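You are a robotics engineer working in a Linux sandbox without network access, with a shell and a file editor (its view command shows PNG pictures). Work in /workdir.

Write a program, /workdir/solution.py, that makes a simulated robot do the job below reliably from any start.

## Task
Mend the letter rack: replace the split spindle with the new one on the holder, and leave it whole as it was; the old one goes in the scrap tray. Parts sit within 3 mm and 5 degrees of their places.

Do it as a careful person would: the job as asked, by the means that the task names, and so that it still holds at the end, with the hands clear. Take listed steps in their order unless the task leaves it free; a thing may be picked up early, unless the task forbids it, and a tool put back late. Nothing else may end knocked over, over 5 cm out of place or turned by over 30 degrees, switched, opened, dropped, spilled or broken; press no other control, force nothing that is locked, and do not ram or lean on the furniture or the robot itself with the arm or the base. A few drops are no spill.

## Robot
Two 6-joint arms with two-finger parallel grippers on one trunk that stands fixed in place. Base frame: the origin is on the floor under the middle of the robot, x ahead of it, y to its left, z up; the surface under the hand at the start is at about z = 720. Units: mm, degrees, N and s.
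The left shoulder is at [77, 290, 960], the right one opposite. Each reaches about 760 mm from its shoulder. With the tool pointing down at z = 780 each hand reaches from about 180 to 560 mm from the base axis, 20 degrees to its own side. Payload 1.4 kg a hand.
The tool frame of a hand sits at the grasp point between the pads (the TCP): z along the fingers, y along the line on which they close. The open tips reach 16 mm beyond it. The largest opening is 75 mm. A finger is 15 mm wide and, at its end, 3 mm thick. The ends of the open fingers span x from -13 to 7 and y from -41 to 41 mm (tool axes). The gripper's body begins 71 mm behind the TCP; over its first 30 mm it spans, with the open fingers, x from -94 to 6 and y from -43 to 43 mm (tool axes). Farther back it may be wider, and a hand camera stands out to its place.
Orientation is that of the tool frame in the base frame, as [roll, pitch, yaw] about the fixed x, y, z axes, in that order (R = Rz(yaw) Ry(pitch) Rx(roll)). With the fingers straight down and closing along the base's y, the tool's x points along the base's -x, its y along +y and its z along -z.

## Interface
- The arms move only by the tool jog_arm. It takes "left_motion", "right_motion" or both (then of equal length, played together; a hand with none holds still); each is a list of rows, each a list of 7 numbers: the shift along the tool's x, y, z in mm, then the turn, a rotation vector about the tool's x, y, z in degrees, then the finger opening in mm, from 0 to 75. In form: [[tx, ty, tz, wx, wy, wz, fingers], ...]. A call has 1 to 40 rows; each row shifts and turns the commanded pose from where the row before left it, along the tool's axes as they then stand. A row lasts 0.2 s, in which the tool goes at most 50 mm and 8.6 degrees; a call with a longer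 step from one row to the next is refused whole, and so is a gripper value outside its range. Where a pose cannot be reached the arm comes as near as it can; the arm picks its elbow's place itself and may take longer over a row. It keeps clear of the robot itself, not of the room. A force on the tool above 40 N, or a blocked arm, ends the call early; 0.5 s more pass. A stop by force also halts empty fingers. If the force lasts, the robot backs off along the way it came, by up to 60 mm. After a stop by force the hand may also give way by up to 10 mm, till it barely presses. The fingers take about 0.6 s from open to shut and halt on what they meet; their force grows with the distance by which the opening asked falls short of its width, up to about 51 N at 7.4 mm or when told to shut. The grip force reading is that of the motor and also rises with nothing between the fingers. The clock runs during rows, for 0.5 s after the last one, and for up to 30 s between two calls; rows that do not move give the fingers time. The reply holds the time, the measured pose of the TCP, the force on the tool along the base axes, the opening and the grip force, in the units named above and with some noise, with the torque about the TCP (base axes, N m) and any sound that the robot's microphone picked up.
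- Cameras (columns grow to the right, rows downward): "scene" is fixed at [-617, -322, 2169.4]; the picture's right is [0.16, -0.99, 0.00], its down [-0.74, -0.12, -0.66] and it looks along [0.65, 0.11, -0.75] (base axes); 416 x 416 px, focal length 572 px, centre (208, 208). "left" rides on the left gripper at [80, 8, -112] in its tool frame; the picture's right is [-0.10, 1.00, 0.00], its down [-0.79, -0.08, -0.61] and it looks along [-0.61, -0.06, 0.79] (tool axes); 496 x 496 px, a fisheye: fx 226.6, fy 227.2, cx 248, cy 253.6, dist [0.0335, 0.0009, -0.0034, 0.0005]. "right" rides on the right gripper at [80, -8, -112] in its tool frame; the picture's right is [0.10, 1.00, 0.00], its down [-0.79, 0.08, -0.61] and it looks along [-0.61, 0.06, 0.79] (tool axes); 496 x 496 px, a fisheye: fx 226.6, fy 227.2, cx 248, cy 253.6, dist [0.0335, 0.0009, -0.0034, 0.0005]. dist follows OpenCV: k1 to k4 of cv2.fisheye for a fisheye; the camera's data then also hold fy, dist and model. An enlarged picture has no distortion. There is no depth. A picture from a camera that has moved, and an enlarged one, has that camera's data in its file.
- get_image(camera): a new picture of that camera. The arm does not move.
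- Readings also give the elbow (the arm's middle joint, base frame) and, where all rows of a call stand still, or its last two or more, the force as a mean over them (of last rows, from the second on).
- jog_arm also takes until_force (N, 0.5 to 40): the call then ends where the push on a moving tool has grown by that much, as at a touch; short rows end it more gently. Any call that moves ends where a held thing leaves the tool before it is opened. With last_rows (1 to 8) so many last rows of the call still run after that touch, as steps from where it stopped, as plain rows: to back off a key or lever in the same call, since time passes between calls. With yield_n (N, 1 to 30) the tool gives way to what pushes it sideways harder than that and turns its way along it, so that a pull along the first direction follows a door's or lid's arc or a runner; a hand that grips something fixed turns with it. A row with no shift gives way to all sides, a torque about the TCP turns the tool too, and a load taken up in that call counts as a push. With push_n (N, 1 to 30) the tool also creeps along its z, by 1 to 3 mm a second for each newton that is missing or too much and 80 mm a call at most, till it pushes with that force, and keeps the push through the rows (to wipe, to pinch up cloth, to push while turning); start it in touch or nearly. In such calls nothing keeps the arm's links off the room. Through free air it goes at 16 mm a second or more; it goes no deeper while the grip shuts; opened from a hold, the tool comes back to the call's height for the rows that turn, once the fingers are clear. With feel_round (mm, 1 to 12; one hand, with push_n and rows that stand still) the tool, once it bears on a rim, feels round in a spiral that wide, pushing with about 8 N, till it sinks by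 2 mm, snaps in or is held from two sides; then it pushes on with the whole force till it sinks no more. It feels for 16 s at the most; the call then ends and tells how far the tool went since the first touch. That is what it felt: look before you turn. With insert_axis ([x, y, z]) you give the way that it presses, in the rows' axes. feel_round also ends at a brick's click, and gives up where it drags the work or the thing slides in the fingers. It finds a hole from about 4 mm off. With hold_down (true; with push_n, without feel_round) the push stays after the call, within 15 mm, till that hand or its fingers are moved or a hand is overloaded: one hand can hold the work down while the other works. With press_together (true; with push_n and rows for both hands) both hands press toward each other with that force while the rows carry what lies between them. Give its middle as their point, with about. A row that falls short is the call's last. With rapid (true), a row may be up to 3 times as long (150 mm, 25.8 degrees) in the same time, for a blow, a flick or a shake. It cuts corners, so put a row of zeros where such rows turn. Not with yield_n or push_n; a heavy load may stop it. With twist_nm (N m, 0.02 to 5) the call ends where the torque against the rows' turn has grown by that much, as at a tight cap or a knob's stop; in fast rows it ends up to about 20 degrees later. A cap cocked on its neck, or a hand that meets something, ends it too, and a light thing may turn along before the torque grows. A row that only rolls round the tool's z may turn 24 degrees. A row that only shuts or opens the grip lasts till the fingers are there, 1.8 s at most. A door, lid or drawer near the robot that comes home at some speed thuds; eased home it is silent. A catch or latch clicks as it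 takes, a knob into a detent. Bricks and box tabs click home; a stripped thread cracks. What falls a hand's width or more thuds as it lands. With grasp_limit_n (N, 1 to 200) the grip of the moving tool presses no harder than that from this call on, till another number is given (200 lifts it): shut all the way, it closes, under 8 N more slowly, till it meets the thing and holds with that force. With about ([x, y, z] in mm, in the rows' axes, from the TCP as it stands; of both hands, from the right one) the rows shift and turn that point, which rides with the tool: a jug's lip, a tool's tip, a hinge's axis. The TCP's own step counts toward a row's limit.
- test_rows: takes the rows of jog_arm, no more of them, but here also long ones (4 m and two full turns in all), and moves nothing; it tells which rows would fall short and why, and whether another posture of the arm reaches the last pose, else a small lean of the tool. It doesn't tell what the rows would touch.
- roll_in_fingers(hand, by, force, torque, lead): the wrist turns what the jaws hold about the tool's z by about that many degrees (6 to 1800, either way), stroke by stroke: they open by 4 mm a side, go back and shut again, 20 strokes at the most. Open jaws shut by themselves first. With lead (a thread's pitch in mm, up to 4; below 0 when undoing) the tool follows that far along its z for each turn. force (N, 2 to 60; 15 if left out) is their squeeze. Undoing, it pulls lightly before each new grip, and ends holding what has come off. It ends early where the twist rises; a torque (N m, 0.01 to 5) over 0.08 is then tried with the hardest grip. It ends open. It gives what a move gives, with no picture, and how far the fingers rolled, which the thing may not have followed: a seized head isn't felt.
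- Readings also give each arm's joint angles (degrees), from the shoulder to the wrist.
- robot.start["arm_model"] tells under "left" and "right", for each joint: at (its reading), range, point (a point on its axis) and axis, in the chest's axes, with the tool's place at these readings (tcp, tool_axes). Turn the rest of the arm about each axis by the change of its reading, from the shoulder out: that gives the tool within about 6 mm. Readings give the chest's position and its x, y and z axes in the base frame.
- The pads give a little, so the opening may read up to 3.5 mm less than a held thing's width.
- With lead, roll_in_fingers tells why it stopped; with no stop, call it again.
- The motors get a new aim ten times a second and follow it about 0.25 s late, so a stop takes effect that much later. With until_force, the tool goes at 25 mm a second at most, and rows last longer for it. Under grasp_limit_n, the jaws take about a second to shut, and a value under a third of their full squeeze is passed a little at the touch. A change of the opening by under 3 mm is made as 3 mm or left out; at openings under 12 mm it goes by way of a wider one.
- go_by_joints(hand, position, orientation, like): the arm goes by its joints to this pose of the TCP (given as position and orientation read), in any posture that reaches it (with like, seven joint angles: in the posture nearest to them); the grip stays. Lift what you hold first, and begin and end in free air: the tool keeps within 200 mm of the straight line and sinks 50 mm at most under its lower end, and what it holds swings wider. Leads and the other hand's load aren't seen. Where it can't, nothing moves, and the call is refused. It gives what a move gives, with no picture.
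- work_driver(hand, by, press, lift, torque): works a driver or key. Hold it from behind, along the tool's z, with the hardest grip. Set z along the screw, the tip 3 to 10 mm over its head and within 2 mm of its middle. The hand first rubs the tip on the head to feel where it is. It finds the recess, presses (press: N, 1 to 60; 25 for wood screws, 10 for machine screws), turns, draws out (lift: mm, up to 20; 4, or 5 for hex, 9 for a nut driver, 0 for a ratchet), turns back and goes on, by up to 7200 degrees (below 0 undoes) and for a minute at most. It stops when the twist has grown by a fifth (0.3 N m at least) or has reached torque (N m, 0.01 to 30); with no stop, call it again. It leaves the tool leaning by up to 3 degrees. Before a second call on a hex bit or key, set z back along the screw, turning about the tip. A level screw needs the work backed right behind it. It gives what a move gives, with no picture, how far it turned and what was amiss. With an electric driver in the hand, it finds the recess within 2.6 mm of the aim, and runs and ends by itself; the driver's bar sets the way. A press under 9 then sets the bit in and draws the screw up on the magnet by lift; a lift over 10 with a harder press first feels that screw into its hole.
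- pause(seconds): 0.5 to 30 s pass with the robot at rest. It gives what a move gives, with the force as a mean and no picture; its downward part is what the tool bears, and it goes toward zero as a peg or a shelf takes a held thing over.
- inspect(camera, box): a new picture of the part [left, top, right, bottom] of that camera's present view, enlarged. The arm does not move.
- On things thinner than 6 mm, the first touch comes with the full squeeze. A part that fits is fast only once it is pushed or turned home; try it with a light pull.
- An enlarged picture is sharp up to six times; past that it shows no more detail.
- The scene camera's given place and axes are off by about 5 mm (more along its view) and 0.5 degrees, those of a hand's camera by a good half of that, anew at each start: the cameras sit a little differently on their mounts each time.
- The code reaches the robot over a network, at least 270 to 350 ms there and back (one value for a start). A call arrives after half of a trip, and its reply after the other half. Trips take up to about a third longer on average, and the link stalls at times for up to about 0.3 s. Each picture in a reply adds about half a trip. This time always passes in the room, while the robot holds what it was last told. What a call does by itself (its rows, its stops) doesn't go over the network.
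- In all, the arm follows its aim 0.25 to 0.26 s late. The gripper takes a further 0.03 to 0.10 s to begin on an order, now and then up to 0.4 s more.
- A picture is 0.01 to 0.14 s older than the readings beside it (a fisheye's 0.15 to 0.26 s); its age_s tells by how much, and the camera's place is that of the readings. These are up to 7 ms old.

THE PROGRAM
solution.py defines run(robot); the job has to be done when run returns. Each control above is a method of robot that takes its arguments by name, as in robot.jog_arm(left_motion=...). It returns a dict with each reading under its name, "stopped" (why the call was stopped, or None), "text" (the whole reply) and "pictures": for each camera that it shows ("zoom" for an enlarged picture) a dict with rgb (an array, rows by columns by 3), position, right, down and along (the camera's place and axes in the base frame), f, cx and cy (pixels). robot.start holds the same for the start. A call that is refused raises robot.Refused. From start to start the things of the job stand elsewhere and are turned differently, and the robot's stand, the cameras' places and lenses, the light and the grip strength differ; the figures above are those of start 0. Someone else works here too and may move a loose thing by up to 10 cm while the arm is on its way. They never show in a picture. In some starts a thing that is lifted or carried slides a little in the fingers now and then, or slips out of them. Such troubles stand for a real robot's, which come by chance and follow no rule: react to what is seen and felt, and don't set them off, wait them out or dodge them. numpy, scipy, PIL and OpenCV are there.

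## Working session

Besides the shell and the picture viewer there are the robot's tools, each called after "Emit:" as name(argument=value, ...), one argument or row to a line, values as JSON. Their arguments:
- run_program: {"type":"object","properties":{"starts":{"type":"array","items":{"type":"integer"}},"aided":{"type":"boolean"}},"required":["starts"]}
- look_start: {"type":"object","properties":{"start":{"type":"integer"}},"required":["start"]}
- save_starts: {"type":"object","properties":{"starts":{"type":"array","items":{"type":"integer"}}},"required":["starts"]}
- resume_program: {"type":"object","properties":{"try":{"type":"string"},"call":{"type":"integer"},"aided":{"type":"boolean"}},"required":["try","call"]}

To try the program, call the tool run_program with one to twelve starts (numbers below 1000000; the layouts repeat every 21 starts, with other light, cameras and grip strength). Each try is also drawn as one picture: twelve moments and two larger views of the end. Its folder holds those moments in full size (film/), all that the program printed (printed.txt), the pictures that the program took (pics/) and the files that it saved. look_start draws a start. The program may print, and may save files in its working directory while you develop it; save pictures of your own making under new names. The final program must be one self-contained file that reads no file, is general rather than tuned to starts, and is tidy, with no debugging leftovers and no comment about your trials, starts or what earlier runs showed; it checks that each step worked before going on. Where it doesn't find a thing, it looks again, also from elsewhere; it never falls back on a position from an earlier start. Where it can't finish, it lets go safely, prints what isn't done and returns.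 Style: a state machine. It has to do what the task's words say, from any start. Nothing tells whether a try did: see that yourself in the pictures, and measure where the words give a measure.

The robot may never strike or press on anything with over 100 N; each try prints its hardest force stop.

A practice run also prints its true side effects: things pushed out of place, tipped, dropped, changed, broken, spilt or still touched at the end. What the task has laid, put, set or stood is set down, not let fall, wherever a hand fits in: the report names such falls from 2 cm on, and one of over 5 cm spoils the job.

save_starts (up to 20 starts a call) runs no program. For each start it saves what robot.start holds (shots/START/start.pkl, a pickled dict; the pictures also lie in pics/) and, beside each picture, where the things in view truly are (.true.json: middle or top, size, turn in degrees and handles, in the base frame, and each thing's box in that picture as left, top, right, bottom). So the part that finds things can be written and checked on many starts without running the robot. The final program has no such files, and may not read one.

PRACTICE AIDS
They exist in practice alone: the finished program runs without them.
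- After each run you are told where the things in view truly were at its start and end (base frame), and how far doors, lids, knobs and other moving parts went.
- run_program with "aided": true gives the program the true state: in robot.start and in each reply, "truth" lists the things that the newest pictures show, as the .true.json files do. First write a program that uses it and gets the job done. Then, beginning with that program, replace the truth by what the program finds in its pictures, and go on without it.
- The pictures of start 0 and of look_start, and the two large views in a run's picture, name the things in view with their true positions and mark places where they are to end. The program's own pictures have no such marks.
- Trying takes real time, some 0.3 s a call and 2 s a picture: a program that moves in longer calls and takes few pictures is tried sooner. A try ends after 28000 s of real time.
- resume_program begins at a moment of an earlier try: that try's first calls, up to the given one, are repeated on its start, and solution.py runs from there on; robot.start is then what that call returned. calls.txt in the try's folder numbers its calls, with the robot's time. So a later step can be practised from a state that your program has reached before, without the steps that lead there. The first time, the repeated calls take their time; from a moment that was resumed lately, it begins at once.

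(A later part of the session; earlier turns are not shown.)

```bash
cd /workdir; cat src/10_geom.py src/20_solids.py src/25_kinematics.py
```

```text
import functools
import itertools

import cv2
import numpy as np
from scipy.spatial import ConvexHull
from scipy.spatial.distance import cdist
from scipy.spatial.transform import Rotation

# ----------------------------------------------------------------------------
# Poses: 4 x 4 matrices, millimetres and degrees
# ----------------------------------------------------------------------------

UP = np.array([0.0, 0.0, 1.0])


def rot(vector):
    """Rotation matrix of a rotation vector."""
    return cv2.Rodrigues(np.radians(np.asarray(vector, float)))[0]


def rotvec(matrix):
    return np.degrees(Rotation.from_matrix(matrix[..., :3, :3]).as_rotvec())


def nearest_rotation(axes):
    return Rotation.from_matrix(np.array(axes, float).T).as_matrix()


def pose(point=(0, 0, 0), rotation=None):
    T = np.eye(4)
    T[:3, 3] = point
    if rotation is not None:
        T[:3, :3] = rotation
    return T


def turned(vector):
    return pose(rotation=rot(vector))


def flat_poses(spots, yaws, z):
    """Level poses at height z, for every spot (x, y) with every yaw."""
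    poses = np.tile([pose([0, 0, z], rot([0, 0, yaw])) for yaw in yaws], (len(spots), 1, 1, 1))
    poses[..., :2, 3] = np.asarray(spots)[:, None]
    return poses.reshape(-1, 4, 4)


def grid(xs, ys):
    return np.stack(np.meshgrid(xs, ys, indexing="ij"), -1).reshape(-1, 2).astype(float)


def inverse(T):
    return pose(-T[:3, :3].T @ T[:3, 3], T[:3, :3].T)


def apply(T, points):
    """Points moved by one pose, or by each of a stack of poses."""
    points = np.asarray(points, float)
    shift = T[..., None, :3, 3] if points.ndim > 1 else T[..., :3, 3]
    return points @ np.swapaxes(T[..., :3, :3], -1, -2) + shift


def shifted(T, shift):
    return pose(shift) @ T


def norm(vectors):
    return np.sqrt(np.einsum("...i,...i", vectors, vectors))


def unit(vectors):
    return vectors / np.maximum(norm(vectors)[..., None], 1e-9)


def turn_between(A, B):
    """The angle between the orientations of poses."""
    return np.degrees(np.arccos(np.clip(((A[..., :3, :3] * B[..., :3, :3]).sum((-1, -2)) - 1) / 2, -1, 1)))


def heading(vector):
    return float(np.degrees(np.arctan2(vector[1], vector[0])))


def lean(T):
    """Angle between a pose's z axis and the vertical."""
    return float(np.degrees(np.arccos(np.clip(T[2, 2], -1, 1))))


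def turn_onto(a, b):
    """The smallest rotation that takes direction a to direction b."""
    axis = np.cross(a, b)
    return rot(unit(axis) * np.degrees(np.arctan2(norm(axis), a @ b)))


class Frame:
    """A pose that may ride on another one."""

    def __init__(self, local=None, parent=None):
        self.local = np.eye(4) if local is None else local
        self.parent = parent

    @property
    def world(self):
        return self.local if self.parent is None else self.parent.world @ self.local

    @property
    def point(self):
        return self.world[:3, 3]

    def state(self):
        return self.local

    def adjust(self, state, change):
        """Sets the frame to an earlier state, changed along and about its parent's axes."""
        self.local = pose(state[:3, 3] + change[:3], rot(change[3:]) @ state[:3, :3])

    def ride_on(self, parent):
        world = self.world
        self.parent = parent
        self.local = world if parent is None else inverse(parent.world) @ world


# ----------------------------------------------------------------------------
# Solids, for seeing and for keeping clear
# ----------------------------------------------------------------------------

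TABLE, DARK, PALE, GREY, RED, PAPER, WALL = range(7)


class Block:
    """The convex hull of some corners."""

    def __init__(self, corners, colour):
        corners = np.asarray(corners, float)
        hull = ConvexHull(corners)
        self.colour = colour
        self.planes = np.unique(hull.equations.round(6), axis=0)
        edges = []
        for i, neighbours in enumerate(hull.neighbors):
            for j in neighbours[neighbours > i]:
                if hull.equations[i, :3] @ hull.equations[j, :3] < 0.9999:
                    ends = corners[np.intersect1d(hull.simplices[i], hull.simplices[j])]
                    edges.append((ends, hull.equations[[i, j]]))
        self.edges = np.array([ends for ends, _ in edges])
        self.sides = np.array([sides for _, sides in edges])
        self.cloud = np.unique(np.concatenate(
            [np.linspace(a, b, 2 + int(norm(b - a) / 60)) for a, b in self.edges]).round(3), axis=0)

    @classmethod
    def box(cls, xs, ys, zs, colour):
        return cls(list(itertools.product(xs, ys, zs)), colour)

    def hit(self, eye, rays):
        """Distance along each ray to the surface, infinite for a miss."""
        rate = rays @ self.planes[:, :3].T
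        reach = -(self.planes[:, :3] @ eye + self.planes[:, 3]) / np.where(rate == 0, 1e-12, rate)
        enter = np.where(rate < 0, reach, -np.inf).max(1)
        leave = np.where(rate >= 0, reach, np.inf).min(1)
        return np.where((enter < leave) & (enter > 0), enter, np.inf)

    def outline(self, eye):
        """Line pieces that may show as edges from the eye."""
        facing = self.sides[..., :3] @ eye + self.sides[..., 3] > 0
        sharp = (self.sides[:, 0, :3] * self.sides[:, 1, :3]).sum(1) < 0.5
        return self.edges[facing.any(1) & (sharp | ~facing.all(1))]

    def distance(self, points):
        return (points @ self.planes[:, :3].T + self.planes[:, 3]).max(-1)


class Turned:
    """A solid of revolution about z, from (height, radius) pairs, moved along x."""

    def __init__(self, profile, colour, x=0.0):
        self.z, self.r = np.array(profile, float).T
        self.colour = colour
        self.origin = np.array([x, 0.0, 0.0])
        rising = np.diff(self.z) > 0
        self.cones = np.array([self.z[:-1], self.z[1:], self.r[:-1], self.r[1:]])[:, rising]
        self.hull = np.array([[self.z[0]], [self.z[-1]], [self.r.max()], [self.r.max()]])
        slope = np.r_[np.pi / 2, np.arctan2(np.diff(self.r), np.diff(self.z)), -np.pi / 2]
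        corner = np.diff(slope) < -0.4
        turn = np.radians(np.arange(0, 361, 15))
        rims = np.stack([np.outer(self.r[corner], np.cos(turn)), np.outer(self.r[corner], np.sin(turn)),
                         np.outer(self.z[corner], np.ones_like(turn))], -1)
        self.rims = np.stack([rims[:, :-1], rims[:, 1:]], 2).reshape(-1, 2, 3)
        cloud = np.array([(x + r * np.cos(a), r * np.sin(a), z) for z, r in profile for a in turn[:-1:3]])
        self.cloud = cloud[ConvexHull(cloud).vertices]

    @staticmethod
    def _hit_cones(cones, eye, rays):
        z0, z1, r0, r1 = cones
        rise = np.where(rays[:, 2:] == 0, 1e-12, rays[:, 2:])
        low, high = np.sort([(z0 - eye[2]) / rise, (z1 - eye[2]) / rise], axis=0)
        slope = (r1 - r0) / (z1 - z0)
        radius = r0 + slope * (eye[2] - z0)
        a = (rays[:, :2] ** 2).sum(1)[:, None] - (slope * rise) ** 2
        b = (rays[:, :2] @ eye[:2])[:, None] - radius * slope * rise
        c = eye[:2] @ eye[:2] - radius ** 2
        square = b * b - a * c
        side = c / (np.sqrt(np.maximum(square, 0)) - b + 1e-12)
        t = np.where((square > 0) & (side >= low) & (side <= high), side, np.inf)
        t = np.where((a * low + 2 * b) * low + c <= 0, low, t)
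        return np.where(t > 0, t, np.inf).min(1)

    def hit(self, eye, rays):
        eye = eye - self.origin
        t = self._hit_cones(self.hull, eye, rays)
        near = np.isfinite(t)
        t[near] = self._hit_cones(self.cones, eye, rays[near])
        return t

    def outline(self, eye):
        eye = eye - self.origin
        z0, z1, r0, r1 = self.cones
        cosine = (r0 + (r1 - r0) / (z1 - z0) * (eye[2] - z0)) / max(norm(eye[:2]), 1e-6)
        pieces = [self.rims]
        for sign in (1, -1):
            turn = np.arctan2(eye[1], eye[0]) + sign * np.arccos(np.clip(cosine, -1, 1))
            ends = [np.stack([r * np.cos(turn), r * np.sin(turn), z], 1) for z, r in ((z0, r0), (z1, r1))]
            pieces.append(np.stack(ends, 1)[np.abs(cosine) < 1])
        return np.concatenate(pieces) + self.origin

    def distance(self, points):
        points = points - self.origin
        out = norm(points[..., :2]) - np.interp(points[..., 2], self.z, self.r)
        over = np.maximum(self.z[0] - points[..., 2], points[..., 2] - self.z[-1])
        return np.where((out > 0) & (over > 0), np.hypot(out, over), np.maximum(out, over))


class Body(Frame):
    """A rigid thing made of solids."""

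    def __init__(self, name, solids, local=None, parent=None):
        super().__init__(local, parent)
        self.name = name
        self.solids = solids
        self.colour = solids[0].colour
        self.cloud = np.concatenate([solid.cloud for solid in solids])
        self.box = np.array([self.cloud.min(0), self.cloud.max(0)])
        self.centre = self.box.mean(0)

    @property
    def middle(self):
        return apply(self.world, self.centre)

    def distance(self, points):
        points = apply(inverse(self.world), points)
        return np.min([solid.distance(points) for solid in self.solids], axis=0)


# ----------------------------------------------------------------------------
# The arms' kinematics
# ----------------------------------------------------------------------------

SIDES = {"left": 1, "right": -1}
JOINTS = [0, 1, 3, 4, 5, 6]
STIFFNESS = np.array([80, 80, 80, 10, 10, 10]) * 1e3 * np.pi / 180  # N mm per degree


def hand_rotation(azimuth, tilt, roll=0.0):
    """Fingers leaning from straight down by tilt towards azimuth; they close level when roll is 0."""
    return rot([0, 0, azimuth]) @ rot([0, -tilt, 0]) @ np.diag([-1.0, 1, -1]) @ rot([0, 0, roll])


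class Arm:
    """Forward and inverse kinematics, from the robot's own description of an arm."""

    def __init__(self, start, name):
        model = start["arm_model"][name]
        chest = pose(start["chest position"], np.array(start["chest axes"]).T)
        self.side = SIDES[name]
        self.at = np.array(model["at"])[JOINTS]
        self.limits = np.array(model["range"])[JOINTS]
        points = apply(chest, np.array(model["point"])[JOINTS])
        axes = unit(np.array(model["axis"])[JOINTS]) @ chest[:3, :3].T
        self.screws = np.zeros((6, 4, 4))
        self.screws[:, :3, :3] = np.cross(np.eye(3), axes[:, None])
        self.screws[:, :3, 3] = np.cross(points, axes)
        self.tool = chest @ pose(model["tcp"], nearest_rotation(model["tool_axes"]))
        square = [0, 0, 90, 90, 90, 0]
        points = np.array([apply(T, point) for T, point in zip(self._links(square), points)])
        self.base = np.r_[points[0, :2], points[1, 2]]
        self.offset = points[1, 0] - points[0, 0]
        self.upper = points[2, 2] - points[1, 2]
        self.fore = (points[3] - points[2])[[0, 2]]
        self.link = points[3, 2] - points[4, 2]
        self.wrist = apply(inverse(self.forward(square)), np.r_[points[5, :2], points[4, 2]])

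    def _links(self, angles):
        turns = np.moveaxis(np.radians(angles - self.at), -1, 0)[..., None, None]
        return list(itertools.accumulate((np.eye(4) + np.sin(turn) * screw + (1 - np.cos(turn)) * (screw @ screw)
                                          for turn, screw in zip(turns, self.screws)), np.matmul))

    def forward(self, angles):
        return self._links(angles)[-1] @ self.tool

    def solve(self, T):
        """Joint angles for poses, the least room to a joint's end (below 0: out of reach), and the
        places of the elbow, the two wrist joints and the wrist's motor."""
        R = T[..., :3, :3]
        wrist = T[..., :3, 3] + R @ self.wrist - self.base
        out = unit(wrist * [1, 1, 0])
        fingers = R[..., 2]
        pitch = np.arctan2((fingers * out).sum(-1), -fingers[..., 2])
        aside = np.arcsin(np.clip((fingers * np.cross(UP, out)).sum(-1), -1, 1))
        far = norm(wrist[..., :2]) - self.offset - self.link * np.sin(pitch)
        high = wrist[..., 2] + self.link * np.cos(pitch)
        fore = norm(self.fore)
        cosine = (far ** 2 + high ** 2 - self.upper ** 2 - fore ** 2) / (2 * self.upper * fore)
        bend = np.arccos(np.clip(cosine, -1, 1))
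        shoulder = np.arctan2(far, high) - np.arctan2(fore * np.sin(bend), self.upper + fore * np.cos(bend))
        elbow = bend + np.arctan2(self.fore[1], self.fore[0])
        axis = out * np.cos(pitch)[..., None] + UP * np.sin(pitch)[..., None]
        roll = np.arctan2((R[..., 1] * axis).sum(-1), -(R[..., 0] * axis).sum(-1))
        angles = np.degrees(np.stack([
            -self.side * np.arctan2(out[..., 1], out[..., 0]), shoulder, elbow,
            np.pi - pitch - shoulder - elbow, np.pi / 2 + self.side * aside, -self.side * roll], -1))
        room = np.minimum(angles - self.limits[:, 0], self.limits[:, 1] - angles).min(-1)
        room = np.minimum(room, (np.degrees(bend) - 14) / 2 - 100 * np.maximum(cosine - 1, 0))
        spots = [(self.upper * np.sin(shoulder), self.upper * np.cos(shoulder)), (far, high)]
        joints = [out * (self.offset + a)[..., None] + UP * b[..., None] for a, b in spots]
        return angles, room, np.stack([*joints, wrist, wrist + 62 * axis], -2) + self.base

    def give(self, angles, point, force):
        """How far the joints' aims must lead for the hand to push with a force at a point of the tool."""
        moved = apply(self.forward(angles[..., None, :] + 0.01 * np.eye(7, 6)), point)
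        return (moved[..., :6, :] - moved[..., 6:, :]) @ force / np.radians(0.01) / STIFFNESS
```

```bash
cd /workdir; cat src/30_models.py src/40_vision.py
```

```text
# ----------------------------------------------------------------------------
# The things of the job. The rack's origin is on the table under its middle
# spindle, with x along the rail and y towards the back board.
# ----------------------------------------------------------------------------

TABLE_Z = 720.0
PITCH = 37.0
POST_X = 74.0
RACK_END = 92.4
SPINDLE_FOOT = 6.0
RAIL_FOOT, RAIL_TOP = 78.0, 90.0
FINIAL_FOOT = 90.2
HOLDER_FOOT = 10.0
TRAY_FLOOR = 4.0
BALL_Z, BALL_R = 15.1, 10.5

HALF_SPINDLE = [(0, 2.4), (3, 4), (12, 4), (12, 6.5), (15, 6.5), (17, 4.6), (21, 7.2), (25, 4.6), (38, 7.25)]
SPINDLE = HALF_SPINDLE + [(42, 7.5)] + [(84 - z, r) for z, r in HALF_SPINDLE[::-1]]
POST = [(z + SPINDLE_FOOT, r) for z, r in SPINDLE[3:-2]] + [(100, 4), (102, 2.8)]
FINIAL = [(0, 8.2), (2.4, 8.8), (6.3, 6.7)] + [
    (BALL_Z + BALL_R * np.sin(a), BALL_R * np.cos(a)) for a in np.radians(np.linspace(-45, 90, 10))]
ALL_ROUND = flat_poses([(0, 0)], range(0, 360, 15), 0)


class Thing(Body):
    """Something on the table. rests lists how it can lie there: a pose, and the yaws that look different."""

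    def __init__(self, name, solids, rests, margin=0.0):
        super().__init__(name, solids)
        self.rests = rests
        self.margin = margin
        self.known = False

    @property
    def root(self):
        """The thing that this one sits in, or itself."""
        return self.parent if isinstance(self.parent, Thing) else self

    def sit(self, host, seat):
        self.parent, self.local, self.known = host, seat, True


def upright(period):
    return [(np.eye(4), range(0, period, 15))]


def make_rack():
    board = [(x, 103.5 - 19.6 * (x / 84.8) ** 2) for x in np.linspace(-84.8, 84.8, 13)]
    board += [(-84.8, 17.6), (84.8, 17.6)]
    return Thing("rack", [Block.box((-RACK_END, RACK_END), (-15.5, 72), (0, 17.6), DARK),
                          Block([(x, y, z) for x, z in board for y in (57.7, 67.2)], DARK),
                          Turned(POST, DARK, -POST_X), Turned(POST, DARK, POST_X)], upright(360))


def make_holder():
    return Thing("holder", [Block.box((-29.75, 29.75), (-29.75, 29.75), (0, 21.8), PALE)], upright(90))


def make_tray():
    x, y = 74.5, 59.3
    walls = [((-x, x), (side * y, side * (y - 3))) for side in (1, -1)]
    walls += [((side * x, side * (x - 3)), (-y, y)) for side in (1, -1)]
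    floor = Block.box((1 - x, x - 1), (1 - y, y - 1), (0, TRAY_FLOOR), RED)
    return Thing("tray", [floor] + [Block.box(xs, ys, (TRAY_FLOOR, 21.3), RED) for xs, ys in walls], upright(180))


def make_leaflet():
    board, foot = [(-96, 0), (-92, 0), (55, 265), (58, 263)], [(-92, 0), (96, 0), (96, 3), (-90, 3)]
    solids = [Block([(x, y, z) for x in (-210, 210) for y, z in section], PAPER) for section in (board, foot)]
    return Thing("leaflet", solids, upright(360), margin=15.0)


def grasp_pose(point, rotation, pad):
    """The tool pose that has its point pad at a point."""
    return pose(np.array(point) - rotation @ pad, rotation)


class Part(Thing):
    """Something to be handled.

    grasps are (cost, tool pose) in the part's frame, symmetries the poses in which it is the same,
    opening the fingers' gap for taking it, and depth how far it slides into its seat.
    """

    def __init__(self, name, solids, rests, grasps, symmetries, opening, depth):
        super().__init__(name, solids, rests)
        self.grasps, self.symmetries = grasps, symmetries
        self.opening, self.depth = opening, depth
        size = self.box[1] - self.box[0]
        reach = np.eye(3)[size.argmax()] * (size.max() - size[1]) / 2
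        centres = np.linspace(self.centre - reach, self.centre + reach, 2 + int(size.max() / 10))
        self.spheres = np.c_[centres, np.full(len(centres), size[1] / 2)]


def make_finial():
    lying = pose([0, 0, BALL_R], rot([0, 82.3, 0])) @ pose([0, 0, -BALL_Z])
    grasps = [((tilt / 50) ** 2 + abs(aside) / 40,
               grasp_pose([0, 0, BALL_Z], hand_rotation(0, tilt) @ rot([aside, 0, 0]), [-2.5, 0, 8.5]))
              for tilt in range(-24, 100, 12) for aside in (-10, 0, 10)]
    return Part("finial", [Turned(FINIAL, PALE)], [(np.eye(4), [0]), (lying, range(0, 360, 15))],
                grasps, ALL_ROUND, opening=38, depth=12)


def make_spindle(name, colour):
    lying = pose([0, 0, 7.5], rot([0, 90, 0])) @ pose([0, 0, -42])
    grips = [(0.0, 63, [-2, 0, 8.5]), (0.3, 63, [-1, 0, 11]), (0.4, 77, [-2, 0, 9])]
    grasps = [(cost + ((tilt - 25) / 50) ** 2, grasp_pose([0, 0, height], hand_rotation(0, tilt), pad))
              for tilt in range(-20, 100, 10) for cost, height, pad in grips]
    symmetries = np.concatenate([ALL_ROUND, pose([0, 0, 84], rot([0, 180, 0])) @ ALL_ROUND])
    return Part(name, [Turned(SPINDLE, colour)], [(lying, range(0, 180, 15))],
                grasps, symmetries, opening=28, depth=12)


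def make_rail():
    grasps = [((tilt / 45) ** 2 + abs(x) / 80,
               grasp_pose([x, 0, 2.5], hand_rotation(0, tilt), [-4.8 if tilt < 0 else 6.4, 0, 16]))
              for tilt in range(-20, 60, 10) for x in (-45, -25, -5, 15, 35)]
    return Part("rail", [Block.box((-88.9, 88.9), (-9.85, 9.85), (0.1, 11.85), DARK)], upright(180),
                grasps, flat_poses([(0, 0)], (0, 180), 0), opening=40, depth=24)


# ----------------------------------------------------------------------------
# The robot's own shape
# ----------------------------------------------------------------------------

# A finger's sections: z, the x of its back, and the y of its inner and outer face.
FINGER = np.array([(-54, -71, 4, 26.2), (-15, -33.3, 1.3, 9.2), (-5, -24.2, 0.5, 6.4), (3, -17, 0, 5.1),
                   (16, -4.8, 0, 2.8)])
FINGER_FRONT = 6.4


def finger_solids(side):
    rings = [[(x, side * y, z) for x in (FINGER_FRONT, back) for y in faces] for z, back, *faces in FINGER]
    return [Block(a + b, GREY) for a, b in zip(rings, rings[1:])]


def palm_solids():
    """The gripper behind its fingers: carriage and motor."""
    return [Block.box((-92, FINGER_FRONT), (-45, 45), (-82, -53), GREY),
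            Block.box((-76, -14), (-30, 30), (-200, -82), GREY)]


def make_beam():
    return Thing("beam", [Block.box((-100, 155), (-420, 420), (820, 880), GREY)], [], margin=10.0)


@functools.lru_cache
def tool_spheres(opening, side):
    """Spheres (x, y, z, radius) that fill a hand, the more amply the farther they are from its tips."""
    spheres = []
    for z in (14.6, 10, 4, -3, -11, -20, -31, -44):
        back, inner, outer = (np.interp(z, FINGER[:, 0], column) for column in FINGER.T[1:])
        radius, y = (outer - inner) / 2, (opening + inner + outer) / 2
        count = 2 + int((FINGER_FRONT - back) / (2 * radius + 6))
        spheres += [(x, sign * y, z, radius + (14.6 - z) / 20) for sign in (1, -1)
                    for x in np.linspace(back + radius, FINGER_FRONT - radius, count)]
    spheres += [(x, y, -77, 26) for x, y in grid((-76, -44, -12), (-27, 0, 27))]
    spheres += [(-44, 0, z, 38) for z in (-110, -140)]
    spheres += [(x, 8 * side, -118, radius) for x, radius in ((5, 15), (30, 15), (55, 15), (82, 24))]
    return np.array(spheres)


# ----------------------------------------------------------------------------
# Seeing: colours, and fitting the solids' outlines to pictures
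# ----------------------------------------------------------------------------

# Colour, then mean and spread of log(red / green), log(blue / green) and log(brightness).
PALETTE = [
    (TABLE, (-0.30, -0.03, 4.5), (0.09, 0.09, 0.45)),
    (TABLE, (-0.30, 0.12, 3.8), (0.10, 0.10, 0.35)),
    (DARK, (0.40, -0.22, 3.8), (0.14, 0.13, 0.55)),
    (PALE, (0.12, -0.33, 4.8), (0.08, 0.14, 0.45)),
    (GREY, (0.0, 0.02, 3.8), (0.07, 0.08, 0.55)),
    (RED, (0.95, -0.10, 4.3), (0.25, 0.15, 0.45)),
    (PAPER, (0.03, -0.03, 5.2), (0.05, 0.07, 0.30)),
    (WALL, (0.12, -0.70, 4.7), (0.07, 0.15, 0.45)),
]


def colour_shares(rgb):
    """How likely each pixel is to show each colour."""
    logs = np.log(rgb + 2.0)
    features = np.stack([logs[..., 0] - logs[..., 1], logs[..., 2] - logs[..., 1], logs.mean(-1)], -1)
    shares = np.zeros(rgb.shape[:-1] + (WALL + 1,), np.float32)
    for colour, mean, spread in PALETTE:
        off = (((features - np.float32(mean)) / np.float32(spread)) ** 2).sum(-1)
        shares[..., colour] += (1 + off / 8) ** -5.5 / np.prod(spread)
    return shares / shares.sum(-1, keepdims=True)


def picture_pose(picture):
    return pose(picture["position"], nearest_rotation([picture["right"], picture["down"], picture["along"]]))


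class View:
    """A picture with its lens, taken from a camera frame."""

    def __init__(self, picture, camera):
        self.camera = camera
        self.rgb = cv2.GaussianBlur(np.float32(picture["rgb"]), (0, 0), 0.7)
        self.size = self.rgb.shape[0]
        self.focal = np.array([picture["f"], picture.get("fy", picture["f"])])
        self.centre = np.array([picture["cx"], picture["cy"]]) - 0.5
        self.dist = picture["dist"] if picture.get("model") == "fisheye" else None
        self._shares = None

    @property
    def shares(self):
        if self._shares is None:
            self._shares = colour_shares(self.rgb)
        return self._shares

    def _bend(self, angle):
        return angle * np.polyval([*self.dist[::-1], 1], angle * angle)

    def pixels(self, points):
        """Where points of the base frame show."""
        points = apply(inverse(self.camera.world), points)
        if self.dist is None:
            flat = points[..., :2] / np.maximum(points[..., 2:], 1e-3)
        else:
            angle = np.arctan2(norm(points[..., :2]), points[..., 2])
            flat = unit(points[..., :2]) * self._bend(np.minimum(angle, 1.5))[..., None]
        return flat * self.focal + self.centre

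    def rays(self, pixels):
        flat = (pixels - self.centre) / self.focal
        if self.dist is None:
            rays = unit(np.concatenate([flat, np.ones_like(flat[..., :1])], -1))
        else:
            angles = np.linspace(0, 1.6, 200)
            angle = np.interp(norm(flat), self._bend(angles), angles)[..., None]
            rays = np.concatenate([unit(flat) * np.sin(angle), np.cos(angle)], -1)
        return rays @ self.camera.world[:3, :3].T

    def inside(self, pixels, margin=2.0):
        ok = ((pixels > margin) & (pixels < self.size - 1 - margin)).all(-1)
        if self.dist is not None:
            ok &= norm(pixels - self.centre) < 0.52 * self.size - margin
        return ok

    def cast(self, bodies, pixels):
        """Depth, body index and colour of the nearest solid at each pixel (-1: none)."""
        rays = self.rays(pixels)
        depth = np.full(len(rays), np.inf)
        owner, colour = np.full(len(rays), -1), np.full(len(rays), -1)
        for index, body in enumerate(bodies):
            back = inverse(body.world)
            eye, local = apply(back, self.camera.point), rays @ back[:3, :3].T
            for solid in body.solids:
                t = solid.hit(eye, local)
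                nearer = t < depth
                depth[nearer], owner[nearer], colour[nearer] = t[nearer], index, solid.colour
        return depth, owner, colour

    def open_pixels(self, hiding):
        """A mask of the pixels that the lens shows and the hiding bodies leave open."""
        mask = np.uint8(self.inside(grid(range(self.size), range(self.size))).reshape(self.size, -1))
        for body in hiding:
            for solid in body.solids:
                points = apply(body.world, solid.cloud)
                if apply(inverse(self.camera.world), points)[:, 2].min() > 0:
                    cv2.fillConvexPoly(mask, cv2.convexHull(np.int32(self.pixels(points))), 0)
        return mask

    def sample(self, pixels):
        pixels = np.float32(pixels)
        return cv2.remap(self.rgb, pixels[..., 0], pixels[..., 1], cv2.INTER_LINEAR,
                         borderMode=cv2.BORDER_REPLICATE)


class Edges:
    """Points along the visible outline of a body, and the picture's edges near them."""

    SPACING = 3.0

    def __init__(self, view, body, bodies):
        self.view, self.body = view, body
        eye = apply(inverse(body.world), view.camera.point)
        pieces = np.concatenate([solid.outline(eye) for solid in body.solids])
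        ends = view.pixels(apply(body.world, pieces))
        run = np.r_[0, np.cumsum(np.minimum(norm(ends[:, 1] - ends[:, 0]), 3 * view.size))]
        spots = np.arange(self.SPACING / 2, run[-1], self.SPACING)
        index = np.searchsorted(run, spots) - 1
        along = pieces[index, 1] - pieces[index, 0]
        points = pieces[index, 0] + along * ((spots - run[index]) / np.diff(run)[index])[:, None]
        world = apply(body.world, points)
        pixels = view.pixels(world)
        seen = view.inside(pixels, 4)
        points, world, pixels, along = points[seen], world[seen], pixels[seen], along[seen]
        tangent = unit(view.pixels(apply(body.world, points + 0.05 * unit(along))) - pixels)
        normal = np.stack([tangent[:, 1], -tangent[:, 0]], 1)
        hits = view.cast(bodies, np.concatenate([pixels - 0.4 * normal, pixels + 0.4 * normal]))
        depth, owner, colour = (values.reshape(2, -1) for values in hits)
        distance = norm(world - view.camera.point)
        slack = 1.0 + 12 * np.sqrt(distance / view.focal[0]) / 3
        own = (owner == bodies.index(body)) & (np.abs(depth - distance) < slack)
        keep = own.any(0) & (depth.min(0) > distance - slack)
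        if isinstance(body.solids[0], Turned):
            keep &= ~own.all(0)
        self.points, self.pixels, self.normal = points[keep], pixels[keep], normal[keep]
        self.colours = colour[:, keep]
        self.scale = view.focal[0] / distance[keep]
        self.clear = self.colours[0] != self.colours[1]
        self.found, self.weight = self.pixels, np.zeros(len(self.points))

    def search(self, reach):
        """Looks up to reach mm across the outline for an edge with the right colours beside it."""
        if not len(self.points):
            return
        reach = np.maximum(reach * self.scale, 2.0)
        half = int(min(reach.max(), 70)) + 6
        steps = np.arange(-half, half + 1)
        spots = self.pixels[:, None] + steps[:, None] * self.normal[:, None]
        tangent = self.normal[:, None, ::-1] * [1, -1]
        rgb = sum(self.view.sample(spots + k * tangent) for k in (-1, 0, 1)) / 3
        shares = colour_shares(rgb)
        rows = np.arange(len(spots))
        own = [shares[rows, :, colour] for colour in self.colours]
        sides = [np.where(self.colours[k][:, None] < 0, (1 - own[1 - k] + shares[..., TABLE]) / 2, own[k])
                 for k in (0, 1)]
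        before = (sides[0][:, :-8] + sides[0][:, 1:-7] + sides[0][:, 2:-6]) / 3
        after = (sides[1][:, 6:-2] + sides[1][:, 7:-1] + sides[1][:, 8:]) / 3
        slope = norm(rgb[:, 2:] - rgb[:, :-2])
        left, step, right = slope[:, 2:-4], slope[:, 3:-3], slope[:, 4:-2]
        steps = steps[4:-4]
        merit = np.sqrt(before * after) * step ** 2 / (step ** 2 + 12.0 ** 2)
        merit *= (step >= left) & (step > right) & self.view.inside(spots[:, 4:-4])
        best = (merit * np.maximum(1.2 - (steps / reach[:, None]) ** 2, 0)).argmax(1)
        left, step, right, merit = (values[rows, best] for values in (left, step, right, merit))
        offset = steps[best] + 0.5 * (left - right) / np.minimum(left - 2 * step + right, -1e-6)
        merit[(np.abs(offset) > 1.1 * reach) | (merit < 0.1)] = 0
        self.found = self.pixels + self.normal * np.where(merit > 0, offset, 0)[:, None]
        self.weight = merit * np.where(self.clear, 1.0, 0.3)

    def misses(self):
        """Distances from the outline to the edges found, in pixels."""
        return ((self.view.pixels(apply(self.body.world, self.points)) - self.found) * self.normal).sum(1)

    def agreeing(self):
        return self.clear & (self.weight > 0) & (np.abs(self.misses()) < np.maximum(1.0, 0.6 * self.scale))


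class Fit:
    """Moves the free frames until the outlines of the bodies lie on the pictures' edges.

    free maps each frame to how far off it may be: mm along and degrees about its parent's axes.
    Things in hiding only cover the bodies.
    """

    def __init__(self, views, bodies, free, reach=6.0, hiding=()):
        self.start = {frame: frame.state() for frame in free}
        self.free = {frame: np.array(spread, float) for frame, spread in free.items()}
        self.values = np.zeros(sum(np.count_nonzero(spread) for spread in self.free.values()))
        reaches = [reach]
        while reaches[-1] > 1.2:
            reaches.append(reaches[-1] * 0.6)
        for reach in [reach] + reaches + reaches[-1:]:
            self.edges = [Edges(view, body, [*bodies, *hiding]) for view in views for body in bodies]
            self.edges = [edges for edges in self.edges if len(edges.points)]
            for edges in self.edges:
                edges.search(reach)
            if self.edges and len(self.values):
                self._solve(reach)

    def _place(self, values):
        used = 0
        for frame, spread in self.free.items():
            change, count = np.zeros(len(spread)), np.count_nonzero(spread)
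            change[spread > 0] = values[used:used + count] * spread[spread > 0]
            frame.adjust(self.start[frame], change)
            used += count

    def _misses(self, values):
        self._place(values)
        return np.concatenate([edges.misses() for edges in self.edges])

    def _solve(self, reach):
        weight = np.concatenate([edges.weight for edges in self.edges])
        scale = np.concatenate([edges.scale for edges in self.edges])
        noise = np.hypot(1.5, 0.6 * scale) * max(1.0, reach / 2)
        misses = self._misses(self.values)
        identity = np.eye(len(self.values))
        slopes = np.stack([self._misses(self.values + 1e-3 * row) - misses for row in identity], 1) / 1e-3
        change = np.zeros(len(self.values))
        for width in np.geomspace(0.6, 0.2, 10):
            off = (misses + slopes @ change) / np.maximum(width * reach * scale, 0.6)
            weighted = slopes.T * (weight / noise ** 2 / (1 + off ** 2) ** 2)
            self.stiffness = weighted @ slopes + identity
            change = -np.linalg.solve(self.stiffness, weighted @ misses + self.values)
        self.values = self.values + change
        self._place(self.values)

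    def support(self, body):
        """The share of a body's outline that the pictures confirm, and the number of such points."""
        own = [edges for edges in self.edges if edges.body is body]
        agreeing = sum(int(edges.agreeing().sum()) for edges in own)
        return agreeing / max(sum(int(edges.clear.sum()) for edges in own), 1), agreeing
```

```bash
cd /workdir; cat src/45_search.py src/60_hand.py src/65_world.py src/70_plan.py
```

```text
class Search:
    """Finds poses in which a group of bodies covers a patch of its colour on the table."""

    CANVAS = 72

    def __init__(self, view, bodies, hiding):
        self.view = view
        root, colour = inverse(bodies[0].world), bodies[0].colour
        self.clouds = [apply(root @ body.world, solid.cloud)
                       for body in bodies for solid in body.solids if solid.colour == colour]
        self.odds = (view.shares[..., colour] - view.shares[..., TABLE]) * view.open_pixels(hiding)

    def _mean_odds(self, poses, points):
        pixels = np.clip(self.view.pixels(apply(poses, points)).round(), 0, self.view.size - 1).astype(int)
        return self.odds[pixels[..., 1], pixels[..., 0]].mean(-1)

    def contrast(self, poses):
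        """How much more the silhouette has of the colour than the band round it, up to 2."""
        pixels = self.view.pixels(apply(poses, np.concatenate(self.clouds))).clip(-3000, 3000)
        cuts = np.cumsum([len(cloud) for cloud in self.clouds])[:-1]
        shape, scores = (self.CANVAS, self.CANVAS), []
        for spots in pixels:
            low, high = spots.min(0), spots.max(0)
            scale = 0.8 * self.CANVAS / max((high - low).max(), 1.0)
            shift = self.CANVAS / 2 - scale * (low + high) / 2
            odds = cv2.warpAffine(self.odds, np.c_[scale * np.eye(2), shift], shape)
            inside = np.zeros(shape, np.uint8)
            for corners in np.split(np.int32(16 * (spots * scale + shift)), cuts):
                cv2.fillConvexPoly(inside, cv2.convexHull(corners), 1, shift=4)
            band = cv2.dilate(inside, np.ones((11, 11))) - inside
            scores.append(cv2.mean(odds, inside)[0] - cv2.mean(odds, band)[0])
        return np.array(scores)

    def _climb(self, T, step, turn):
        for _ in range(14):
            moves = [(x * step, y * step, 0) for x, y in grid((-1, 0, 1), (-1, 0, 1))]
            poses = [shifted(T, move) for move in moves]
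            poses += [pose(T[:3, 3], rot([0, 0, yaw]) @ T[:3, :3]) for yaw in (-turn, turn) if turn]
            scores = self.contrast(np.array(poses))
            if scores.max() <= scores[4]:
                step, turn = step / 2, turn / 2
            T = poses[scores.argmax()]
        return scores.max(), T

    def find(self, rest, yaws, area, count=3):
        """The best few (contrast, pose) with the bodies turned and lifted by rest, within an area."""
        cloud = apply(rest, np.concatenate(self.clouds))
        low, high = cloud.min(0), cloud.max(0)
        step = np.sqrt(np.prod((high - low)[:2])) / 5
        poses = flat_poses(grid(*(np.arange(a, b, step) for a, b in area)), yaws, TABLE_Z) @ rest
        cores = [(3 * part[::max(len(part) // 8, 1)] + part.mean(0)) / 4 for part in self.clouds]
        poses = poses[self._mean_odds(poses, np.array([part.mean(0) for part in self.clouds])) > 0.05]
        if not len(poses):
            return []
        around = [(x, y, 0) for x, y in grid(*np.linspace(low - step, high + step, 3).T[:2])]
        around = apply(inverse(rest), np.delete(around, 4, 0))
        merit = self._mean_odds(poses, np.concatenate(cores)) - self._mean_odds(poses, around)
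        poses = poses[np.argsort(-merit)[:400]]
        picked = []
        for T in poses[np.argsort(-self.contrast(poses))]:
            if all(norm(apply(T, self.clouds[0]) - apply(other, self.clouds[0])).mean() > 3 * step
                   for other in picked):
                picked.append(T)
            if len(picked) == count:
                break
        found = [self._climb(T, step / 2, 8.0 * (len(yaws) > 1)) for T in picked]
        return sorted(found, key=lambda item: -item[0])


# ----------------------------------------------------------------------------
# A hand: where it truly is, what it holds and what it has been told
# ----------------------------------------------------------------------------

PADS = (-2, 0, 8)

# Spheres round an arm, as blends of its elbow, two wrist joints and wrist motor, with their radii.
ARM_SPHERES = np.array([(1, 0, 0, 0, 60), (0.75, 0.25, 0, 0, 65), (0.5, 0.5, 0, 0, 58), (0.25, 0.75, 0, 0, 50),
                        (0, 1, 0, 0, 48), (0, 0, 1, 0, 44), (0, 0, 0, 1, 46)])


class Hand(Frame):
    """The true tool frame: the readings, corrected by joint errors that the pictures reveal."""

    def __init__(self, start, name):
        super().__init__()
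        self.name = name
        self.arm = Arm(start, name)
        self.errors = np.zeros(6)
        self.mount = Frame(None, self)
        self.grip = Frame(pose(PADS), self)
        self.held = None
        self.fingers = [Body("finger", finger_solids(side), None, self) for side in (1, -1)]
        self.palm = Body("palm", palm_solids(), None, self)
        self.take(start)
        self.command, self.opening = self.read, self.gap
        self.camera = Frame(inverse(self.read) @ picture_pose(start["pictures"][name]), self.mount)
        self.lens = View(start["pictures"][name], self.camera)
        Fit([self.lens], self.fingers, {self.mount: (3, 3, 3, 0, 0, 0)}, hiding=[self.palm])
        self.home = pose([290, 320 * self.arm.side, 1030], hand_rotation(5 * self.arm.side, 25))

    def take(self, reply):
        """Takes over the readings of a reply."""
        rotation = Rotation.from_euler("xyz", reply[self.name + "_orientation"], degrees=True)
        self.read = pose(reply[self.name + "_position"], rotation.as_matrix())
        self.angles = np.array(reply[self.name + "_joint angles"])[JOINTS]
        self.gap = reply[self.name + "_finger_gap"]
        for side, finger in zip((1, -1), self.fingers):
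            finger.local = pose([0, side * self.gap / 2, 0])
        self._origin = self.read @ inverse(self.arm.forward(self.angles))
        self.adjust(self.errors, 0.0)

    def state(self):
        return self.errors

    def adjust(self, state, change):
        self.errors = state + change
        self.local = self._origin @ self.arm.forward(self.angles + self.errors)

    @property
    def bodies(self):
        return [*self.fingers, self.palm]

    @property
    def lag(self):
        """How far the hand stands above its command."""
        return self.read[2, 3] - self.command[2, 3]

    def spheres(self, poses, opening, loaded=False):
        """Centres and radii of spheres that fill the hand and arm at each pose."""
        own = tool_spheres(round(opening), self.arm.side)
        if loaded and self.held:
            in_hand = inverse(self.world) @ self.held.world
            own = np.r_[own, np.c_[apply(in_hand, self.held.spheres[:, :3]), self.held.spheres[:, 3]]]
        arm = ARM_SPHERES[:, :4] @ self.arm.solve(poses)[2]
        return np.concatenate([apply(poses, own[:, :3]), arm], -2), np.r_[own[:, 3], ARM_SPHERES[:, 4]]

    def rows(self, commands):
        """Rows of jog_arm that lead through the commanded poses."""
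        steps = [inverse(a) @ b for a, b in zip([self.command, *commands], commands)]
        return [[*step[:3, 3].tolist(), *rotvec(step).tolist(), float(self.opening)] for step in steps]


class World:
    def __init__(self, start):
        self.hands = [Hand(start, name) for name in SIDES]
        self.beam = make_beam()
        self.rack, self.holder, self.tray, self.leaflet = make_rack(), make_holder(), make_tray(), make_leaflet()
        self.rail, self.finials = make_rail(), [make_finial(), make_finial()]
        self.split, self.new = make_spindle("split spindle", GREY), make_spindle("new spindle", PALE)
        self.sound = [make_spindle("spindle", PALE), make_spindle("spindle", PALE)]
        self.rail.sit(self.rack, pose([0, 0, RAIL_FOOT]))
        self.new.sit(self.holder, pose([0, 0, HOLDER_FOOT]))
        for finial, x in zip(self.finials, (-POST_X, POST_X)):
            finial.sit(self.rack, pose([x, 0, FINIAL_FOOT]))
        for spindle, x in zip([self.split, *self.sound], (0, -PITCH, PITCH)):
            spindle.sit(self.rack, pose([x, 0, SPINDLE_FOOT]))
        self.things = [self.rack, self.holder, self.tray, self.leaflet, self.rail, self.split, self.new,
                       *self.sound, *self.finials]

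    def other(self, hand):
        return self.hands[1 - self.hands.index(hand)]

    def obstacles(self, without=None):
        return [self.beam] + [thing for thing in self.things if thing.root.known and thing is not without]


# ----------------------------------------------------------------------------
# Planning: which hand goes where, how it is turned, and by which way
# ----------------------------------------------------------------------------

HOVER_Z = TABLE_Z + 135
AMPLE = 20.0


class Trouble(Exception):
    """A step cannot be done as planned."""


def clearance(spheres, obstacles):
    """For each set of spheres, its least distance from the table and the obstacles, up to AMPLE."""
    centres, radii = spheres
    gaps = np.minimum(centres[..., 2] - TABLE_Z, AMPLE + radii)
    for thing in obstacles:
        reach = norm(thing.box[1] - thing.centre) + thing.margin + AMPLE
        near = norm(centres - thing.middle) < reach + radii
        if near.any():
            gaps[near] = np.minimum(gaps[near], thing.distance(centres[near]) - thing.margin)
    return (gaps - radii).min(-1)


def separation(spheres, others):
    """For each set of spheres, its least distance from one other set."""
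    centres, radii = spheres
    gaps = (cdist(centres.reshape(-1, 3), others[0]) - others[1]).min(1)
    return (gaps.reshape(centres.shape[:-1]) - radii).min(-1)


def raised(poses, heights):
    poses = poses.copy()
    poses[..., 2, 3] += heights
    return poses


def hover(poses, below=20.0):
    """The poses lifted till a point that far below the tool is clear of everything on the table."""
    return raised(poses, np.maximum(HOVER_Z + below - poses[..., 2, 3], 35))


def scarce(amount, least, enough):
    """A cost that is nothing for enough, 2 for the least that will do, and infinite below that."""
    return np.where(amount < least, np.inf, 2 * (np.maximum(enough - amount, 0) / (enough - least)) ** 2)


def fingertip(poses):
    """The point of the shut fingertips, in the tool frame, that touches a level face."""
    down = np.clip(-5 * poses[..., 2, :3], -1, 1)
    return down * [5.6, 2.8, 0] + [0.8, 0, 16]


def leverage(hold_x):
    """How many times harder than the pull a hand must press on the rail, hold_x towards that post."""
    return (POST_X + RACK_END) / (hold_x + RACK_END)


class Planner:
    def __init__(self, world):
        self.world = world
        self.hands = world.hands
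        self.rng = np.random.default_rng(0)
        self.doubt = 0.0

    def rank(self, hand, poses, costs, opening, without=None, below=20.0, count=1):
        """Costs and indices of the best few poses that the hand can come down to from above."""
        costs = costs + self.doubt * self.rng.random(len(poses))
        costs = costs + scarce(hand.arm.solve(poses)[1], 5, 15)
        order = np.flatnonzero(np.isfinite(costs))
        costs[order] += scarce(hand.arm.solve(hover(poses[order], below))[1], 4, 8)
        order = np.argsort(costs)[:min(np.isfinite(costs).sum(), 3000)]
        obstacles, found = self.world.obstacles(without), []
        for begin in range(0, len(order), 50):
            batch = order[begin:begin + 50]
            if len(found) == count and costs[batch[0]] > found[-1][0]:
                break
            stages = np.array([poses[batch], raised(poses[batch], 15), hover(poses[batch], below)])
            gaps = clearance(hand.spheres(stages, opening), obstacles)
            total = costs[batch] + scarce(gaps[0], 1, 4) / 4 + scarce(gaps[1:].min(0), 1, 6) / 2
            found = sorted(found + [item for item in zip(total, batch) if np.isfinite(item[0])])[:count]
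        return found

    def place(self, hand, part, grasp, targets, costs):
        """The cost, the target's index and the part's pose, for the best way to bring it there."""
        poses = targets[:, None] @ part.symmetries
        costs = np.repeat(costs, len(part.symmetries))
        poses = poses.reshape(-1, 4, 4)
        below = max(20.0, (grasp[2, 3] - part.box[0, 2]))
        for cost, index in self.rank(hand, poses @ grasp, costs, part.opening, part, below):
            return cost, index // len(part.symmetries), poses[index]
        return None

    def picks(self, part, count=1):
        """(cost, hand, symmetry, grasp) for the ways to take a part, the best first."""
        options = []
        for hand in self.hands:
            for cost, grasp in part.grasps:
                poses = part.world @ part.symmetries @ grasp
                options += [(total, hand, part.symmetries[index], grasp)
                            for total, index in self.rank(hand, poses, cost, part.opening, count=count)]
        return sorted(options, key=lambda option: option[0])

    def transfer(self, part, targets, costs):
        """The hand and its pose on the part for taking it so that it can be brought to a target."""
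        best, plan = np.inf, None
        for cost, hand, symmetry, grasp in self.picks(part):
            if cost + costs.min() > best:
                break
            placing = self.place(hand, part, grasp, targets, costs)
            if placing and cost + placing[0] < best:
                best, plan = cost + placing[0], (hand, symmetry @ grasp)
        self.cost = best
        return plan

    def _holds(self, hand, side):
        """Costs, places along the rail and poses for pressing the rack down with shut fingertips."""
        rack = self.world.rack.world
        turns = np.array([pose(rotation=hand_rotation(azimuth, tilt, roll)) for azimuth in range(0, 360, 15)
                          for tilt in range(10, 75, 12) for roll in range(-90, 91, 45)])
        turns[:, :3, 3] = -(turns[:, :3, :3] @ fingertip(turns)[..., None])[..., 0]
        places = np.repeat(PITCH * np.array([1.5, 0.5, -0.5]), len(turns))
        poses = np.tile(turns, (3, 1, 1))
        poses[:, :3, 3] += apply(rack, np.outer(side * places, [1, 0, 0]) + RAIL_TOP * UP)
        angles = hand.arm.solve(poses)[0]
        lead = hand.arm.give(angles, [0, 0, 16], -14 * UP) * leverage(places)[:, None]
        costs = leverage(places) + (norm(lead) / 30) ** 2
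        costs += scarce(hand.arm.solve(hand.arm.forward(angles + lead))[1], 0, 8)
        found = self.rank(hand, raised(poses, 5), costs, 0, count=500)
        order = [index for _, index in found]
        return np.array([cost for cost, _ in found]), places[order], poses[order]

    def pull(self, finial):
        """The pulling hand with its pose on the finial, and the holding hand's place and pose on the rack."""
        side = np.sign(finial.local[0, 3])
        holds = {hand: self._holds(self.world.other(hand), side) for hand in self.hands}
        spheres = {hand: self.world.other(hand).spheres(holds[hand][2], 0) for hand in self.hands}
        best, plan = np.inf, None
        for cost, hand, symmetry, grasp in self.picks(finial, count=4):
            costs, places, poses = holds[hand]
            worth = np.flatnonzero(cost + costs < best)
            if not len(worth):
                continue
            T = finial.world @ symmetry @ grasp
            centres, radii = spheres[hand]
            gaps = [separation((centres[worth], radii), hand.spheres(stage, finial.opening))
                    for stage in (T, raised(T, 20), hover(T))]
            total = cost + costs[worth] + scarce(np.min(gaps, axis=0), 3, 15)
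            if total.min() < best:
                index = worth[total.argmin()]
                best = total.min()
                plan = hand, symmetry @ grasp, places[index], inverse(self.world.rack.world) @ poses[index]
        self.cost = best
        return plan
```

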